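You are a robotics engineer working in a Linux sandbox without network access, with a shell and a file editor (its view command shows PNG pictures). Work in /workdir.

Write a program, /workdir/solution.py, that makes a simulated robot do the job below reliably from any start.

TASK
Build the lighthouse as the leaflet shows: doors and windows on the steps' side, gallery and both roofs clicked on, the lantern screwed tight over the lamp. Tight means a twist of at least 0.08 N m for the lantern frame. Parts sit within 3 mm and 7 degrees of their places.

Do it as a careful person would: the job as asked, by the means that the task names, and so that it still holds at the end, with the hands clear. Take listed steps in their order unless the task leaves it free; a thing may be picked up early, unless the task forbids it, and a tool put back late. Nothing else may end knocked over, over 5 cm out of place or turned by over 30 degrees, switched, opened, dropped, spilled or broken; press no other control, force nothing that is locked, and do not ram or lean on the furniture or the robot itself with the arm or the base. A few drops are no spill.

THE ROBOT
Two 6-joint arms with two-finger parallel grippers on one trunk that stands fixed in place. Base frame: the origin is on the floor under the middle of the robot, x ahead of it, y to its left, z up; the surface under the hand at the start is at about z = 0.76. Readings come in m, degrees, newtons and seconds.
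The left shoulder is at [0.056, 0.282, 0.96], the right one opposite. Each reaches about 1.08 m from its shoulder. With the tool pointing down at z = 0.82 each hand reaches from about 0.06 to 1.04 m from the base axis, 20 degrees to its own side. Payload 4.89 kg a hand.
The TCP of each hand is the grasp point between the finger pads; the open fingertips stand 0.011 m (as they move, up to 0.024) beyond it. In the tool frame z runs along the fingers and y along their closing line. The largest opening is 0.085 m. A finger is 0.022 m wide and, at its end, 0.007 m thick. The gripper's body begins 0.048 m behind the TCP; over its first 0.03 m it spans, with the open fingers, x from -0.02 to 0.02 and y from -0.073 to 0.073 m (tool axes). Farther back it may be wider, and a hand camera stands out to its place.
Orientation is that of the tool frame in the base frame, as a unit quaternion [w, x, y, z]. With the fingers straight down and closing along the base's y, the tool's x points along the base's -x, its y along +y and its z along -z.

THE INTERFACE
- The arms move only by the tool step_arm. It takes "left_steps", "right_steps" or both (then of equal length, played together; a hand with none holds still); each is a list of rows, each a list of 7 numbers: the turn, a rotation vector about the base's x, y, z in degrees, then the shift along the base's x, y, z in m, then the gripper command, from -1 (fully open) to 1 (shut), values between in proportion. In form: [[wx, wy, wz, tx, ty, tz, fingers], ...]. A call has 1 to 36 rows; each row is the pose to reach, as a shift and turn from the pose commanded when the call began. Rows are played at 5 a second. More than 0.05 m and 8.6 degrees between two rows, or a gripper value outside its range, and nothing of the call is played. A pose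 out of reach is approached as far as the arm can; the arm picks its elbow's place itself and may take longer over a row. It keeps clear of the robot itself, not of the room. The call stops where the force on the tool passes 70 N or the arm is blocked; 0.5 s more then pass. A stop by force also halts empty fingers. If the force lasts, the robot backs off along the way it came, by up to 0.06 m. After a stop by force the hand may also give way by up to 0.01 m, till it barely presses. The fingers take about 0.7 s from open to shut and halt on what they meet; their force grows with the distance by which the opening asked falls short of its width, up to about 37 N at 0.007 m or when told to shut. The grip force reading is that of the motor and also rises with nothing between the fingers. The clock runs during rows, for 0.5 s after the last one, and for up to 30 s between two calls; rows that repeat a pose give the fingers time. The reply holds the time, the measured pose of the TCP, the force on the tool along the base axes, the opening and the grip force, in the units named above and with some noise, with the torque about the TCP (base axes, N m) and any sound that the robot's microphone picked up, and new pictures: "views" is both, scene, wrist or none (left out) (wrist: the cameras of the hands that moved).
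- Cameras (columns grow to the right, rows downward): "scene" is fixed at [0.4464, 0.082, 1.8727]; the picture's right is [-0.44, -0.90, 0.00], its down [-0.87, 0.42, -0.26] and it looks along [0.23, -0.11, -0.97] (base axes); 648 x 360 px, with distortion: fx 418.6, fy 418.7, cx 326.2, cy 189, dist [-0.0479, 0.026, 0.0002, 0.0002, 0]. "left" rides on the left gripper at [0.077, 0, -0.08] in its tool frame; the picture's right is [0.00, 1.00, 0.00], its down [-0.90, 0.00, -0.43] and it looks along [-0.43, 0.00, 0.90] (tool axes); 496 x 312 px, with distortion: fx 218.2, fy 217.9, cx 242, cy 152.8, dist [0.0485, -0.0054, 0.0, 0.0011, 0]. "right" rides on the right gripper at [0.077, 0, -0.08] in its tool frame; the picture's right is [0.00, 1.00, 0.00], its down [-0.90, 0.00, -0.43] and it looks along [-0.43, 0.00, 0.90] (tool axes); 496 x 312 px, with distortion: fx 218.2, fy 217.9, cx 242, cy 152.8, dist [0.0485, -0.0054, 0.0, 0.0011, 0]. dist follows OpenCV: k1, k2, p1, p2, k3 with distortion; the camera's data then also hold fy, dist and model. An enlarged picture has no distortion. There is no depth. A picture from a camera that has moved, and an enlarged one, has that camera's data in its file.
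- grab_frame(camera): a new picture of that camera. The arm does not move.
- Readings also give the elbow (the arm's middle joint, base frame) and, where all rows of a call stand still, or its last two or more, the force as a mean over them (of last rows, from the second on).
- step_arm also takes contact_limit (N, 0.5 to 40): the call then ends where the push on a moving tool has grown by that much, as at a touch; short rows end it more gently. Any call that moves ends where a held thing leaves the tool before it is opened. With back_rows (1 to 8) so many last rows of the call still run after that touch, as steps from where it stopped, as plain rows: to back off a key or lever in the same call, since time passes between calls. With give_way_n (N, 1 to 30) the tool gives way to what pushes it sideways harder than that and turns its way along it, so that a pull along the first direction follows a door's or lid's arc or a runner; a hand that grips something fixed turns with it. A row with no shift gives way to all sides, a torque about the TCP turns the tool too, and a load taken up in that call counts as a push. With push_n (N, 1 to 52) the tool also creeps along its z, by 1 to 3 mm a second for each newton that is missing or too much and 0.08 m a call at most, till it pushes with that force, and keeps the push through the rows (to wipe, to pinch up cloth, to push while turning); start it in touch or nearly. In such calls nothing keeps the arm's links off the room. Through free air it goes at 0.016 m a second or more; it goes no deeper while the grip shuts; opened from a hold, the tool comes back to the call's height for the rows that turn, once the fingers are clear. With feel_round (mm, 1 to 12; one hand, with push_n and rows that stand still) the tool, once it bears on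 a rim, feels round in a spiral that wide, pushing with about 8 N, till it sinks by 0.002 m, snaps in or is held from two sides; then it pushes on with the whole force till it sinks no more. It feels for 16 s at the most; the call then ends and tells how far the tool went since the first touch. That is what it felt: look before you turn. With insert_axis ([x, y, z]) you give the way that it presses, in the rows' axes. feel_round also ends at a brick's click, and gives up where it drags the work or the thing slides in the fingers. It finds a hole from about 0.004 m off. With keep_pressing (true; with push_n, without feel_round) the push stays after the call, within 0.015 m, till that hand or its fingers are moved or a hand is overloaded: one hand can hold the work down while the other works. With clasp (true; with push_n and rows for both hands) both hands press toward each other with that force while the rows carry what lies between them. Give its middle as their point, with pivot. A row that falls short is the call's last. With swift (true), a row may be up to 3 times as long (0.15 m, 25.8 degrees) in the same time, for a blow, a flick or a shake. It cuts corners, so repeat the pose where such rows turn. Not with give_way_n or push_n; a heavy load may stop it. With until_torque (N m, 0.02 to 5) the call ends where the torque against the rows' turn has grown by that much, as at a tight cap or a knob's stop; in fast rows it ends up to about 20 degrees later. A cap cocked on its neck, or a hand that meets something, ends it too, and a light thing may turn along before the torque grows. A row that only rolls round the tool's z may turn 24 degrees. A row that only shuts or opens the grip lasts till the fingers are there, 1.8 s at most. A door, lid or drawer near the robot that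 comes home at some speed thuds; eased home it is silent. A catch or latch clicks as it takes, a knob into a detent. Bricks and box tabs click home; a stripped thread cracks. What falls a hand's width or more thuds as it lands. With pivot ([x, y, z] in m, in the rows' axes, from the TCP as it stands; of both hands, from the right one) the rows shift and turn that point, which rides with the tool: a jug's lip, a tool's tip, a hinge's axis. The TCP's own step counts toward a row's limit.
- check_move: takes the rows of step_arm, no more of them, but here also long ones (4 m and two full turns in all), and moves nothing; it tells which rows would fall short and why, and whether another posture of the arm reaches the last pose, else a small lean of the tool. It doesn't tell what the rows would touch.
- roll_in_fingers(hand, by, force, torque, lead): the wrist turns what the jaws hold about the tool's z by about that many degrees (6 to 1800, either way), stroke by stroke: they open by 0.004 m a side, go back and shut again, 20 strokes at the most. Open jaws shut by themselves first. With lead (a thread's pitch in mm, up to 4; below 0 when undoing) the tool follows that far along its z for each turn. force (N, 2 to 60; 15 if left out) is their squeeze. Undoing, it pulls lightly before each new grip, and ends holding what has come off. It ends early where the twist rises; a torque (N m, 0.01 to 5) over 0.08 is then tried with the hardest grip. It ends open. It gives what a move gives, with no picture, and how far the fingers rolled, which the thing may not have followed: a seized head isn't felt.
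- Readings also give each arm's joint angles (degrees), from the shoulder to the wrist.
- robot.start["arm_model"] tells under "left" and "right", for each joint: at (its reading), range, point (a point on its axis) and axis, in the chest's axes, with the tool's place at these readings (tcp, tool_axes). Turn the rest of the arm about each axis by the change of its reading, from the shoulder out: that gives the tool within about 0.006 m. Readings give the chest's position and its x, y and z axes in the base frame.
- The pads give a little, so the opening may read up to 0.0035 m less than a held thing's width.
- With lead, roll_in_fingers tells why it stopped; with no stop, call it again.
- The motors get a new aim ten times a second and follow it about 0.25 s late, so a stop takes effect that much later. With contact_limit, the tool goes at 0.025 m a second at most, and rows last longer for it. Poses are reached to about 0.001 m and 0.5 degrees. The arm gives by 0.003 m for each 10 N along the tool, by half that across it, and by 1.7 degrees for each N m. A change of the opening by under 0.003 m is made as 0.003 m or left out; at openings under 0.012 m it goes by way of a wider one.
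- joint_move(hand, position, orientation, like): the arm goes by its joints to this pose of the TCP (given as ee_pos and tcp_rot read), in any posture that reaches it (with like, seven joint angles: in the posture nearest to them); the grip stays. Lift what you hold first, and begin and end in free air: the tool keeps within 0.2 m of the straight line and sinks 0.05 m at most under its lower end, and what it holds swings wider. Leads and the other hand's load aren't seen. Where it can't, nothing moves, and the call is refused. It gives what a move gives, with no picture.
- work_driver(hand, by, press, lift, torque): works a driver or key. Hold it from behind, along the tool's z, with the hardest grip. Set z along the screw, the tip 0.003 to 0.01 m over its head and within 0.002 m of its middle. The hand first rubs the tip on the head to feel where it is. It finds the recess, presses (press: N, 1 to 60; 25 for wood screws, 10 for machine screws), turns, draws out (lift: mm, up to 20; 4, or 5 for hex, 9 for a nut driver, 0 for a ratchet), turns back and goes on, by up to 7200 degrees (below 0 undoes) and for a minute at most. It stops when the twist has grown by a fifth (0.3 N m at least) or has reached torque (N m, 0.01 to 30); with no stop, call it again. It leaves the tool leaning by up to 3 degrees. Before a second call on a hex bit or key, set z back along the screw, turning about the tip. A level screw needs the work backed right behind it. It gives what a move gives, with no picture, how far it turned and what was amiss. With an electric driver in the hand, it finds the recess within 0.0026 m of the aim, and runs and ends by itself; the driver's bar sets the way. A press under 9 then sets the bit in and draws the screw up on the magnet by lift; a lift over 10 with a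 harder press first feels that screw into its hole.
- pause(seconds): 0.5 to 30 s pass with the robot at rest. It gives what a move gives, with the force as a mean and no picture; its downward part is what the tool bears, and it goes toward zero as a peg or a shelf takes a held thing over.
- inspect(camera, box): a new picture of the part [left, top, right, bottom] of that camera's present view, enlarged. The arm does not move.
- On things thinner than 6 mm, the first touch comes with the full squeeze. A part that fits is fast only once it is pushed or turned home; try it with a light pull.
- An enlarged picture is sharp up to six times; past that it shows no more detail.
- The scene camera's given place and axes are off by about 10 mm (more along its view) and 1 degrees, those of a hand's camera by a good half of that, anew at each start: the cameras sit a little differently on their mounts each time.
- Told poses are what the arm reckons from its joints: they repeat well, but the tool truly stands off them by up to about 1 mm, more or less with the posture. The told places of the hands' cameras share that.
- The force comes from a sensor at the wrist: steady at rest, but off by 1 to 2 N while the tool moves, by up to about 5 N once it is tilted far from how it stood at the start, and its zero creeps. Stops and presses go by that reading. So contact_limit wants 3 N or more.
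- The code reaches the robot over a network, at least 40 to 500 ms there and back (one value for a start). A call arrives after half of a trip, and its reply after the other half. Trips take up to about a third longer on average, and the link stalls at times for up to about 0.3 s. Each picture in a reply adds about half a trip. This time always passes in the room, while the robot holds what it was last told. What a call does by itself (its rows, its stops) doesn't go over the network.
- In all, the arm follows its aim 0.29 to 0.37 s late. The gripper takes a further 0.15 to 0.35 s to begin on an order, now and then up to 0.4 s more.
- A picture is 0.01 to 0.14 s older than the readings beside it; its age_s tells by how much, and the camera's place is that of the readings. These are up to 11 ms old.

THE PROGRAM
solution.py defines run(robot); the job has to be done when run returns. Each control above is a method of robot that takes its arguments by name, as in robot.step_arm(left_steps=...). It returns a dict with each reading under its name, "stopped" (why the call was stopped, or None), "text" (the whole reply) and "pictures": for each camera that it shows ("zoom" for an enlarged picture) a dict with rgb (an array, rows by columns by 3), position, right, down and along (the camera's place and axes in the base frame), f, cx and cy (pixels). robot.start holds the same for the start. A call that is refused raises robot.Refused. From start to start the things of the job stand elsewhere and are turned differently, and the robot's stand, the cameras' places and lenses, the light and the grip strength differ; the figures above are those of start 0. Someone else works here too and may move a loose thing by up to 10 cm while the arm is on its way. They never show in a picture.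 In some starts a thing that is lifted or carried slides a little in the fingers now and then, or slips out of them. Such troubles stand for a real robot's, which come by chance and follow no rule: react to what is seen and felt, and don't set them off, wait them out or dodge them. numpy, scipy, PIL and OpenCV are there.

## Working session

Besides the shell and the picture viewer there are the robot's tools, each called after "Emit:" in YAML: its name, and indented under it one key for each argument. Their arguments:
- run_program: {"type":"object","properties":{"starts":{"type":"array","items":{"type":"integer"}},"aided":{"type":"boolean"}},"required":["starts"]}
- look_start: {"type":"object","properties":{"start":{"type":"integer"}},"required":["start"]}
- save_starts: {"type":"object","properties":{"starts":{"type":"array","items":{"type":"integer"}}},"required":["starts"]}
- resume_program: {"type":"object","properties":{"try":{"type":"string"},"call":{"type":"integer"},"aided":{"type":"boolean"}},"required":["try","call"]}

Start 0 reads:
t: 0.0
left_ee_pos: [0.5758, 0.2728, 1.0559]
left_tcp_rot: [0.0, 0.0, 1.0, 0.0]
left_force: [0.0, 0.0, 0.0]
left_moment: [0.0, 0.0, 0.0]
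left_gripper_width: 0.085
left_grip_force: 0.0
left_joint angles: [1.4, 4.9, 0.0, 97.6, 102.6, 90.0, 1.5]
left_elbow: [0.0971, 0.4119, 1.3829]
right_ee_pos: [0.6326, -0.3084, 1.0513]
right_tcp_rot: [0.0, 0.0, 1.0, 0.0]
right_force: [0.0, 0.0, 0.0]
right_moment: [0.0, 0.0, 0.0]
right_gripper_width: 0.085
right_grip_force: 0.0
right_joint angles: [-2.2, 11.5, 0.0, 90.7, 102.2, 90.0, -2.3]
right_elbow: [0.145, -0.416, 1.3761]
chest position: [0.0001, -0.0, 0.96]
chest axes: [[1.0, -0.0002, 0.0], [0.0002, 1.0, 0.0], [0.0, 0.0, 1.0]]
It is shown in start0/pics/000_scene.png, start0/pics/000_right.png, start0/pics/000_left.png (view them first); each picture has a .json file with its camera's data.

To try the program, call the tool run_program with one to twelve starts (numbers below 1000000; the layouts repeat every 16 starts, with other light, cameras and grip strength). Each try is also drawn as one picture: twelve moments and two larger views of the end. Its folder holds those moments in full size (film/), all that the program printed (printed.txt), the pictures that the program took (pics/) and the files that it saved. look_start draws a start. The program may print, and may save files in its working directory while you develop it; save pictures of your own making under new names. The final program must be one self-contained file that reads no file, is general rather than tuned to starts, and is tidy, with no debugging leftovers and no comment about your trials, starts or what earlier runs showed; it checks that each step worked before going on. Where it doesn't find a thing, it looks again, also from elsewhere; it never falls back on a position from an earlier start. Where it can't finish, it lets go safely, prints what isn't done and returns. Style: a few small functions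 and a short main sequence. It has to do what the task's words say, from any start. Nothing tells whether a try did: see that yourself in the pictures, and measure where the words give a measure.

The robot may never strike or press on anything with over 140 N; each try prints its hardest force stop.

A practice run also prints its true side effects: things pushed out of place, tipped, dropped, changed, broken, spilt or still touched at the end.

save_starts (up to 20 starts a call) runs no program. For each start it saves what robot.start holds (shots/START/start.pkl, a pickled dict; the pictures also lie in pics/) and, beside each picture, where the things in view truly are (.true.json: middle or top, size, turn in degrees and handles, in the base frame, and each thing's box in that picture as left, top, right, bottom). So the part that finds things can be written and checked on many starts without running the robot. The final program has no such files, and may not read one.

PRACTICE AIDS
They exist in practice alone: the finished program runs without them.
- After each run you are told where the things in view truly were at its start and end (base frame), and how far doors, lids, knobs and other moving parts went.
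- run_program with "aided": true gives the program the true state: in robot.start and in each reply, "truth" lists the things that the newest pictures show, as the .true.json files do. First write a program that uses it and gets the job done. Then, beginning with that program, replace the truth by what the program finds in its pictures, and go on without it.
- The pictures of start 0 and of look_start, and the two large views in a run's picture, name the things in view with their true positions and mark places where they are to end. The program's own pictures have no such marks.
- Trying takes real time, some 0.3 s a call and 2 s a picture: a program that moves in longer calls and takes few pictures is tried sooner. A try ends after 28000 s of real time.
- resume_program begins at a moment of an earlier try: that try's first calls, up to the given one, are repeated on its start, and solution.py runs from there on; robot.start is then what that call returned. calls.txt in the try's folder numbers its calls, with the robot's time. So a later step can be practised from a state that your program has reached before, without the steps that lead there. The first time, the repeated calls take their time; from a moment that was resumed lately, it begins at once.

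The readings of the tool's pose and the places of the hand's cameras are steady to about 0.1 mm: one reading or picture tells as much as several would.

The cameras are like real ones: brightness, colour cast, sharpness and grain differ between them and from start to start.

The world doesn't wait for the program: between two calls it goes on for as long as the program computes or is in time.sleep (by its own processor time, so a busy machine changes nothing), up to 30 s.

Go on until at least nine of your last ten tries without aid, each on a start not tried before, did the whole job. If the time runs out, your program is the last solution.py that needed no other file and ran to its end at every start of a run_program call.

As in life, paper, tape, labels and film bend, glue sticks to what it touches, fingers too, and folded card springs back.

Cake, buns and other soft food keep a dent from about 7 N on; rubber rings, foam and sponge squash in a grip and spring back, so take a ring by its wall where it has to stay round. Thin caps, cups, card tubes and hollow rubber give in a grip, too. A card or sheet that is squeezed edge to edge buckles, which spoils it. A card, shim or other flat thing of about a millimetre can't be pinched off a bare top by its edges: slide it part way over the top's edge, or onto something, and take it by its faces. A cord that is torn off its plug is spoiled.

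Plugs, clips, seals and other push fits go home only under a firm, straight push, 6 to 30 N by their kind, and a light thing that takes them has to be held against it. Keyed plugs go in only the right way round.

```bash
cd /workdir; ls -laR . | head -50; nproc; free -g; python3 -c "import numpy, scipy, cv2, PIL; print(numpy.__version__, scipy.__version__, cv2.__version__, PIL.__version__)"; python3 --version; pip list 2>/dev/null
```

```text
.:
total 16
drwxr-xr-x  4 agent agent 4096 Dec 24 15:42 .
drwxr-xr-x 22 root  root  4096 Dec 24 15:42 ..
drwxr-xr-x  2 agent agent 4096 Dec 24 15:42 pics
drwxr-xr-x  3 agent agent 4096 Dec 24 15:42 start0

./pics:
total 8
drwxr-xr-x 2 agent agent 4096 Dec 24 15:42 .
drwxr-xr-x 4 agent agent 4096 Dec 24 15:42 ..

./start0:
total 12
drwxr-xr-x 3 agent agent 4096 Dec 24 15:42 .
drwxr-xr-x 4 agent agent 4096 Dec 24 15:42 ..
drwxr-xr-x 2 agent agent 4096 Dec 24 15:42 pics

./start0/pics:
total 948
drwxr-xr-x 2 agent agent   4096 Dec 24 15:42 .
drwxr-xr-x 3 agent agent   4096 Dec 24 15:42 ..
-rw-r--r-- 1 agent agent    267 Jan  1  1970 000_left.json
-rw-r--r-- 1 agent agent 259735 Jan  1  1970 000_left.png
-rw-r--r-- 1 agent agent    271 Jan  1  1970 000_right.json
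-rw-r--r-- 1 agent agent 249427 Jan  1  1970 000_right.png
-rw-r--r-- 1 agent agent    275 Jan  1  1970 000_scene.json
-rw-r--r-- 1 agent agent 434869 Jan  1  1970 000_scene.png
2
               total        used        free      shared  buff/cache   available
Mem:               3           0           3           0           0           3
Swap:              0           0           0
2.3.5 1.16.1 4.12.0 12.3.0
Python 3.13.15
```

View /workdir/start0/pics/000_scene.png

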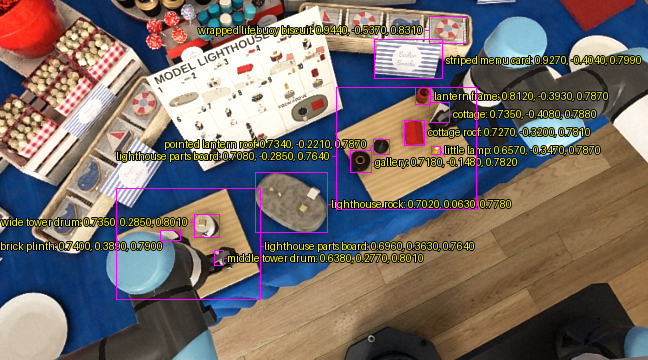

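View /workdir/start0/pics/000_right.png

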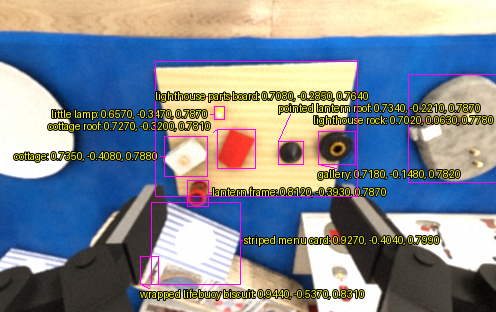

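View /workdir/start0/pics/000_left.png

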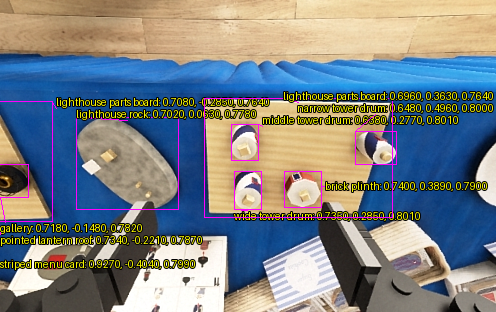

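Emit:
save_starts:
  starts: [0,1,2,3,4,5,6,7,8,9,10,11,12,13,14,15]

```text
shots/0: start.pkl, pics/000_scene.true.json, pics/000_right.true.json, pics/000_left.true.json
shots/1: start.pkl, pics/000_scene.true.json, pics/000_right.true.json, pics/000_left.true.json
shots/2: start.pkl, pics/000_scene.true.json, pics/000_right.true.json, pics/000_left.true.json
shots/3: start.pkl, pics/000_scene.true.json, pics/000_right.true.json, pics/000_left.true.json
shots/4: start.pkl, pics/000_scene.true.json, pics/000_right.true.json, pics/000_left.true.json
shots/5: start.pkl, pics/000_scene.true.json, pics/000_right.true.json, pics/000_left.true.json
shots/6: start.pkl, pics/000_scene.true.json, pics/000_right.true.json, pics/000_left.true.json
shots/7: start.pkl, pics/000_scene.true.json, pics/000_right.true.json, pics/000_left.true.json
shots/8: start.pkl, pics/000_scene.true.json, pics/000_right.true.json, pics/000_left.true.json
shots/9: start.pkl, pics/000_scene.true.json, pics/000_right.true.json, pics/000_left.true.json
shots/10: start.pkl, pics/000_scene.true.json, pics/000_right.true.json, pics/000_left.true.json
shots/11: start.pkl, pics/000_scene.true.json, pics/000_right.true.json, pics/000_left.true.json
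shots/12: start.pkl, pics/000_scene.true.json, pics/000_right.true.json, pics/000_left.true.json
shots/13: start.pkl, pics/000_scene.true.json, pics/000_right.true.json, pics/000_left.true.json
shots/14: start.pkl, pics/000_scene.true.json, pics/000_right.true.json, pics/000_left.true.json
shots/15: start.pkl, pics/000_scene.true.json, pics/000_right.true.json, pics/000_left.true.json
```

```bash
cd /workdir; cat start0/pics/*.json; echo; ls -R shots | head -40
```

```text
{"position": [0.4981, 0.2723, 1.1353], "right": [-0.0005, 1.0, -0.0003], "down": [0.903, 0.0006, 0.4297], "along": [0.4297, -0.0, -0.903], "f": 218.2, "cx": 242.0, "cy": 152.8, "fy": 217.9, "dist": [0.0485, -0.0054, 0.0, 0.0011, 0], "model": "radial", "age_s": 0.049}{"position": [0.5555, -0.3083, 1.1318], "right": [-0.0008, 1.0, -0.0001], "down": [0.9034, 0.0007, 0.4289], "along": [0.4289, 0.0002, -0.9034], "f": 218.2, "cx": 242.0, "cy": 152.8, "fy": 217.9, "dist": [0.0485, -0.0054, 0.0, 0.0011, 0], "model": "radial", "age_s": 0.02}{"position": [0.4464, 0.082, 1.8727], "right": [-0.4371, -0.8994, 0.0], "down": [-0.8685, 0.4221, -0.2597], "along": [0.2336, -0.1135, -0.9657], "f": 418.6, "cx": 326.2, "cy": 189.0, "fy": 418.7, "dist": [-0.0479, 0.026, 0.0002, 0.0002, 0], "model": "radial", "age_s": 0.049}
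shots:
0
1
10
11
12
13
14
15
2
3
4
5
6
7
8
9

shots/0:
pics
start.pkl

shots/0/pics:
000_left.json
000_left.png
000_left.true.json
000_right.json
000_right.png
000_right.true.json
000_scene.json
000_scene.png
000_scene.true.json

shots/1:
pics
start.pkl

shots/1/pics:
000_left.json
000_left.png
```

```bash
cd /workdir; cat shots/0/pics/*.true.json; python3 -c "
import pickle
s=pickle.load(open('shots/0/start.pkl','rb'))
for k,v in s.items():
    if k=='pictures':
        for c,p in v.items(): print(c,{a:(b if a!='rgb' else b.shape) for a,b in p.items()})
    else: print(k,v)
"
```

```text
{"time_s": 0.0, "things": [{"name": "lighthouse rock", "centre": [0.702, 0.063, 0.778], "size": [0.2, 0.128, 0.036], "yaw": 33.0, "tilt": 0, "foot_top_z": [0.76, 0.796], "box": [76, 117, 178, 209]}, {"name": "brick plinth", "centre": [0.74, 0.389, 0.79], "size": [0.056, 0.056, 0.042], "yaw": -65.0, "tilt": 0, "foot_top_z": [0.769, 0.811], "box": [284, 171, 321, 207]}, {"name": "wide tower drum", "centre": [0.735, 0.285, 0.801], "size": [0.053, 0.053, 0.064], "yaw": -121.0, "tilt": 0, "foot_top_z": [0.769, 0.833], "box": [234, 171, 261, 209]}, {"name": "middle tower drum", "centre": [0.638, 0.277, 0.801], "size": [0.046, 0.046, 0.064], "yaw": -159.0, "tilt": 0, "foot_top_z": [0.769, 0.833], "box": [231, 124, 258, 160]}, {"name": "narrow tower drum", "centre": [0.648, 0.496, 0.8], "size": [0.04, 0.04, 0.062], "yaw": -102.0, "tilt": 0, "foot_top_z": [0.769, 0.831], "box": [355, 131, 396, 164]}, {"name": "little lamp", "centre": [0.657, -0.347, 0.787], "size": [0.016, 0.016, 0.037], "yaw": 44.0, "tilt": 0, "foot_top_z": [0.769, 0.806]}, {"name": "cottage", "centre": [0.735, -0.408, 0.788], "size": [0.056, 0.04, 0.038], "yaw": 125.0, "tilt": 0, "foot_top_z": [0.769, 0.807]}, {"name": "gallery",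 "centre": [0.718, -0.148, 0.782], "size": [0.055, 0.055, 0.026], "yaw": 119.0, "tilt": 0, "foot_top_z": [0.769, 0.795], "box": [-18, 164, 28, 197]}, {"name": "lantern frame", "centre": [0.812, -0.393, 0.787], "size": [0.033, 0.031, 0.036], "yaw": -173.0, "tilt": 0, "foot_top_z": [0.769, 0.805]}, {"name": "pointed lantern roof", "centre": [0.734, -0.221, 0.787], "size": [0.041, 0.041, 0.036], "yaw": 16.0, "tilt": 0, "foot_top_z": [0.769, 0.805], "box": [-22, 174, -9, 194]}, {"name": "cottage roof", "centre": [0.727, -0.32, 0.781], "size": [0.062, 0.048, 0.025], "yaw": 157.0, "tilt": 0, "foot_top_z": [0.769, 0.794]}, {"name": "lighthouse parts board", "centre": [0.708, -0.285, 0.764], "size": [0.31, 0.24, 0.009], "yaw": -88.0, "tilt": 0, "foot_top_z": [0.76, 0.769], "box": [-22, 101, 52, 221]}, {"name": "lighthouse parts board", "centre": [0.696, 0.363, 0.764], "size": [0.31, 0.24, 0.009], "yaw": -91.0, "tilt": 0, "foot_top_z": [0.76, 0.769], "box": [204, 98, 392, 217]}, {"name": "striped menu card", "centre": [0.927, -0.404, 0.799], "size": [0.175, 0.1, 0.001], "yaw": -121.0, "tilt": 51, "foot_top_z": [0.76, 0.838], "box": [-24, 255, -13, 269]}, {"name": "wrapped lifebuoy biscuit", "centre": [0.944, -0.537, 0.831], "size": [0.104, 0.08, 0.018], "yaw": -119.0, "tilt": 0, "foot_top_z": [0.822, 0.84]}]}{"time_s": 0.0, "things": [{"name": "lighthouse rock", "centre": [0.702, 0.063, 0.778], "size": [0.2, 0.128, 0.036], "yaw": 33.0, "tilt": 0, "foot_top_z": [0.76, 0.796], "box": [408, 74, 509, 182]}, {"name": "brick plinth", "centre": [0.74, 0.389, 0.79], "size": [0.056, 0.056, 0.042], "yaw": -65.0, "tilt": 0, "foot_top_z": [0.769, 0.811]}, {"name": "wide tower drum", "centre": [0.735, 0.285, 0.801], "size": [0.053, 0.053, 0.064], "yaw": -121.0, "tilt": 0, "foot_top_z": [0.769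, 0.833]}, {"name": "middle tower drum", "centre": [0.638, 0.277, 0.801], "size": [0.046, 0.046, 0.064], "yaw": -159.0, "tilt": 0, "foot_top_z": [0.769, 0.833]}, {"name": "narrow tower drum", "centre": [0.648, 0.496, 0.8], "size": [0.04, 0.04, 0.062], "yaw": -102.0, "tilt": 0, "foot_top_z": [0.769, 0.831]}, {"name": "little lamp", "centre": [0.657, -0.347, 0.787], "size": [0.016, 0.016, 0.037], "yaw": 44.0, "tilt": 0, "foot_top_z": [0.769, 0.806], "box": [214, 106, 224, 119]}, {"name": "cottage", "centre": [0.735, -0.408, 0.788], "size": [0.056, 0.04, 0.038], "yaw": 125.0, "tilt": 0, "foot_top_z": [0.769, 0.807], "box": [164, 136, 207, 176]}, {"name": "gallery", "centre": [0.718, -0.148, 0.782], "size": [0.055, 0.055, 0.026], "yaw": 119.0, "tilt": 0, "foot_top_z": [0.769, 0.795], "box": [318, 131, 355, 164]}, {"name": "lantern frame", "centre": [0.812, -0.393, 0.787], "size": [0.033, 0.031, 0.036], "yaw": -173.0, "tilt": 0, "foot_top_z": [0.769, 0.805], "box": [187, 180, 208, 206]}, {"name": "pointed lantern roof", "centre": [0.734, -0.221, 0.787], "size": [0.041, 0.041, 0.036], "yaw": 16.0, "tilt": 0, "foot_top_z": [0.769, 0.805], "box": [278, 141, 303, 164]}, {"name": "cottage roof", "centre": [0.727, -0.32, 0.781], "size": [0.062, 0.048, 0.025], "yaw": 157.0, "tilt": 0, "foot_top_z": [0.769, 0.794], "box": [217, 129, 255, 168]}, {"name": "lighthouse parts board", "centre": [0.708, -0.285, 0.764], "size": [0.31, 0.24, 0.009], "yaw": -88.0, "tilt": 0, "foot_top_z": [0.76, 0.769], "box": [155, 61, 357, 196]}, {"name": "lighthouse parts board", "centre": [0.696, 0.363, 0.764], "size": [0.31, 0.24, 0.009], "yaw": -91.0, "tilt": 0, "foot_top_z": [0.76, 0.769]}, {"name": "striped menu card", "centre": [0.927, -0.404, 0.799], "size": [0.175, 0.1, 0.001], "yaw": -121.0, "tilt":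 51, "foot_top_z": [0.76, 0.838], "box": [151, 202, 240, 284]}, {"name": "wrapped lifebuoy biscuit", "centre": [0.944, -0.537, 0.831], "size": [0.104, 0.08, 0.018], "yaw": -119.0, "tilt": 0, "foot_top_z": [0.822, 0.84], "box": [140, 256, 158, 284]}]}{"time_s": 0.0, "things": [{"name": "lighthouse rock", "centre": [0.702, 0.063, 0.778], "size": [0.2, 0.128, 0.036], "yaw": 33.0, "tilt": 0, "foot_top_z": [0.76, 0.796], "box": [255, 172, 327, 232]}, {"name": "brick plinth", "centre": [0.74, 0.389, 0.79], "size": [0.056, 0.056, 0.042], "yaw": -65.0, "tilt": 0, "foot_top_z": [0.769, 0.811], "box": [160, 230, 180, 240]}, {"name": "wide tower drum", "centre": [0.735, 0.285, 0.801], "size": [0.053, 0.053, 0.064], "yaw": -121.0, "tilt": 0, "foot_top_z": [0.769, 0.833], "box": [194, 214, 219, 237]}, {"name": "middle tower drum", "centre": [0.638, 0.277, 0.801], "size": [0.046, 0.046, 0.064], "yaw": -159.0, "tilt": 0, "foot_top_z": [0.769, 0.833], "box": [214, 250, 223, 265]}, {"name": "narrow tower drum", "centre": [0.648, 0.496, 0.8], "size": [0.04, 0.04, 0.062], "yaw": -102.0, "tilt": 0, "foot_top_z": [0.769, 0.831]}, {"name": "little lamp", "centre": [0.657, -0.347, 0.787], "size": [0.016, 0.016, 0.037], "yaw": 44.0, "tilt": 0, "foot_top_z": [0.769, 0.806], "box": [431, 146, 440, 154]}, {"name": "cottage", "centre": [0.735, -0.408, 0.788], "size": [0.056, 0.04, 0.038], "yaw": 125.0, "tilt": 0, "foot_top_z": [0.769, 0.807], "box": [429, 102, 449, 122]}, {"name": "gallery", "centre": [0.718, -0.148, 0.782], "size": [0.055, 0.055, 0.026], "yaw": 119.0, "tilt": 0, "foot_top_z": [0.769, 0.795], "box": [350, 150, 371, 172]}, {"name": "lantern frame", "centre": [0.812, -0.393, 0.787], "size": [0.033, 0.031, 0.036], "yaw": -173.0, "tilt": 0, "foot_top_z": [0.769, 0.805], "box": [415, 87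, 430, 104]}, {"name": "pointed lantern roof", "centre": [0.734, -0.221, 0.787], "size": [0.041, 0.041, 0.036], "yaw": 16.0, "tilt": 0, "foot_top_z": [0.769, 0.805], "box": [373, 139, 389, 154]}, {"name": "cottage roof", "centre": [0.727, -0.32, 0.781], "size": [0.062, 0.048, 0.025], "yaw": 157.0, "tilt": 0, "foot_top_z": [0.769, 0.794], "box": [404, 120, 424, 145]}, {"name": "lighthouse parts board", "centre": [0.708, -0.285, 0.764], "size": [0.31, 0.24, 0.009], "yaw": -88.0, "tilt": 0, "foot_top_z": [0.76, 0.769], "box": [336, 87, 476, 209]}, {"name": "lighthouse parts board", "centre": [0.696, 0.363, 0.764], "size": [0.31, 0.24, 0.009], "yaw": -91.0, "tilt": 0, "foot_top_z": [0.76, 0.769], "box": [116, 188, 260, 299]}, {"name": "striped menu card", "centre": [0.927, -0.404, 0.799], "size": [0.175, 0.1, 0.001], "yaw": -121.0, "tilt": 51, "foot_top_z": [0.76, 0.838], "box": [374, 39, 442, 78]}, {"name": "wrapped lifebuoy biscuit", "centre": [0.944, -0.537, 0.831], "size": [0.104, 0.08, 0.018], "yaw": -119.0, "tilt": 0, "foot_top_z": [0.822, 0.84], "box": [429, 16, 467, 43]}]}stopped None
text t: 0.0
left_ee_pos: [0.5758, 0.2728, 1.0559]
left_tcp_rot: [0.0, 0.0, 1.0, 0.0]
left_force: [0.0, 0.0, 0.0]
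left_moment: [0.0, 0.0, 0.0]
left_gripper_width: 0.085
left_grip_force: 0.0
left_joint angles: [1.4, 4.9, 0.0, 97.6, 102.6, 90.0, 1.5]
left_elbow: [0.0971, 0.4119, 1.3829]
right_ee_pos: [0.6326, -0.3084, 1.0513]
right_tcp_rot: [0.0, 0.0, 1.0, 0.0]
right_force: [0.0, 0.0, 0.0]
right_moment: [0.0, 0.0, 0.0]
right_gripper_width: 0.085
right_grip_force: 0.0
right_joint angles: [-2.2, 11.5, 0.0, 90.7, 102.2, 90.0, -2.3]
right_elbow: [0.145, -0.416, 1.3761]
chest position: [0.0001, -0.0, 0.96]
chest axes: [[1.0, -0.0002, 0.0], [0.0002, 1.0, 0.0], [0.0, 0.0, 1.0]]
t 0.0
left_ee_pos [0.5758, 0.2728, 1.0559]
left_tcp_rot [0.0, 0.0, 1.0, 0.0]
left_force [0.0, 0.0, 0.0]
left_moment [0.0, 0.0, 0.0]
left_gripper_width 0.085
left_grip_force 0.0
left_joint angles [1.4, 4.9, 0.0, 97.6, 102.6, 90.0, 1.5]
left_elbow [0.0971, 0.4119, 1.3829]
right_ee_pos [0.6326, -0.3084, 1.0513]
right_tcp_rot [0.0, 0.0, 1.0, 0.0]
right_force [0.0, 0.0, 0.0]
right_moment [0.0, 0.0, 0.0]
right_gripper_width 0.085
right_grip_force 0.0
right_joint angles [-2.2, 11.5, 0.0, 90.7, 102.2, 90.0, -2.3]
right_elbow [0.145, -0.416, 1.3761]
chest position [0.0001, -0.0, 0.96]
chest axes [[1.0, -0.0002, 0.0], [0.0002, 1.0, 0.0], [0.0, 0.0, 1.0]]
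scene {'position': array([0.4464, 0.082 , 1.8727]), 'right': array([-0.4371, -0.8994,  0.    ]), 'down': array([-0.8685,  0.4221, -0.2597]), 'along': array([ 0.2336, -0.1135, -0.9657]), 'f': 418.6, 'cx': 326.2, 'cy': 189.0, 'fy': 418.7, 'dist': array([-0.0479,  0.026 ,  0.0002,  0.0002,  0.    ]), 'model': 'radial', 'age_s': 0.049, 'rgb': (360, 648, 3)}
right {'position': array([ 0.5555, -0.3083,  1.1318]), 'right': array([-8.e-04,  1.e+00, -1.e-04]), 'down': array([9.034e-01, 7.000e-04, 4.289e-01]), 'along': array([ 4.289e-01,  2.000e-04, -9.034e-01]), 'f': 218.2, 'cx': 242.0, 'cy': 152.8, 'fy': 217.9, 'dist': array([ 0.0485, -0.0054,  0.    ,  0.0011,  0.    ]), 'model': 'radial', 'age_s': 0.02, 'rgb': (312, 496, 3)}
left {'position': array([0.4981, 0.2723, 1.1353]), 'right': array([-5.e-04,  1.e+00, -3.e-04]), 'down': array([9.030e-01, 6.000e-04, 4.297e-01]), 'along': array([ 0.4297, -0.    , -0.903 ]), 'f': 218.2, 'cx': 242.0, 'cy': 152.8, 'fy': 217.9, 'dist': array([ 0.0485, -0.0054,  0.    ,  0.0011,  0.    ]), 'model': 'radial', 'age_s': 0.049, 'rgb': (312, 496, 3)}
arm_model {'left': {'at': [1.44, 4.95, 0.0, 97.65, 102.63, 89.99, 1.48], 'range': [[-170.0, 170.0], [-95.0, 112.0], [0.0, 0.0], [2.0, 164.0], [-66.0, 273.0], [-170.0, 170.0], [-175.0, 175.0]], 'point': [[0.06, 0.42, 0.0], [0.0565, 0.282, 0.0], [0.0565, 0.282, 0.0], [0.0965, 0.4121, 0.4234], [0.4789, 0.4025, 0.3379], [0.4757, 0.2755, 0.3379], [0.5758, 0.273, 0.238]], 'axis': [[0.0, 0.0, -1.0], [0.0252, 0.9997, 0.0], [0.0, 0.0, 0.0], [0.0252, 0.9997, 0.0], [-0.0252, -0.9997, 0.0], [0.9997, -0.0252, 0.0005], [-0.0005, 0.0002, 1.0]], 'slides': [False, False, False, False, False, False, False], 'tcp': [0.5758, 0.2729, 0.0959], 'tool_axes': [[-1.0, -0.0007, -0.0005], [-0.0007, 1.0, -0.0002], [0.0005, -0.0002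, -1.0]]}, 'right': {'at': [-2.24, 11.53, 0.0, 90.71, 102.23, 90.0, -2.27], 'range': [[-170.0, 170.0], [-95.0, 112.0], [0.0, 0.0], [2.0, 164.0], [-66.0, 273.0], [-170.0, 170.0], [-175.0, 175.0]], 'point': [[0.06, -0.42, 0.0], [0.0654, -0.2821, 0.0], [0.0654, -0.2821, 0.0], [0.1452, -0.4163, 0.4164], [0.5279, -0.4313, 0.3333], [0.5329, -0.3044, 0.3333], [0.6328, -0.3083, 0.2333]], 'axis': [[0.0, 0.0, 1.0], [0.0391, 0.9992, 0.0], [0.0, 0.0, 0.0], [0.0391, 0.9992, 0.0], [-0.0391, -0.9992, 0.0], [-0.9992, 0.0391, 0.0002], [-0.0002, 0.0001, -1.0]], 'slides': [False, False, False, False, False, False, False], 'tcp': [0.6328, -0.3083, 0.0913], 'tool_axes': [[-1.0, -0.0006, 0.0002], [-0.0006, 1.0, 0.0001], [-0.0002, 0.0001, -1.0]]}}
```

```bash
cd /workdir; mkdir -p v; python3 -c "
from PIL import Image
for g in range(2):
    W=Image.new('RGB',(648*2,360*4))
    for i in range(8):
        W.paste(Image.open(f'shots/{g*8+i}/pics/000_scene.png'),((i%2)*648,(i//2)*360))
    W.save(f'v/scenes{g}.png')
"
```

```text
(no output)
```

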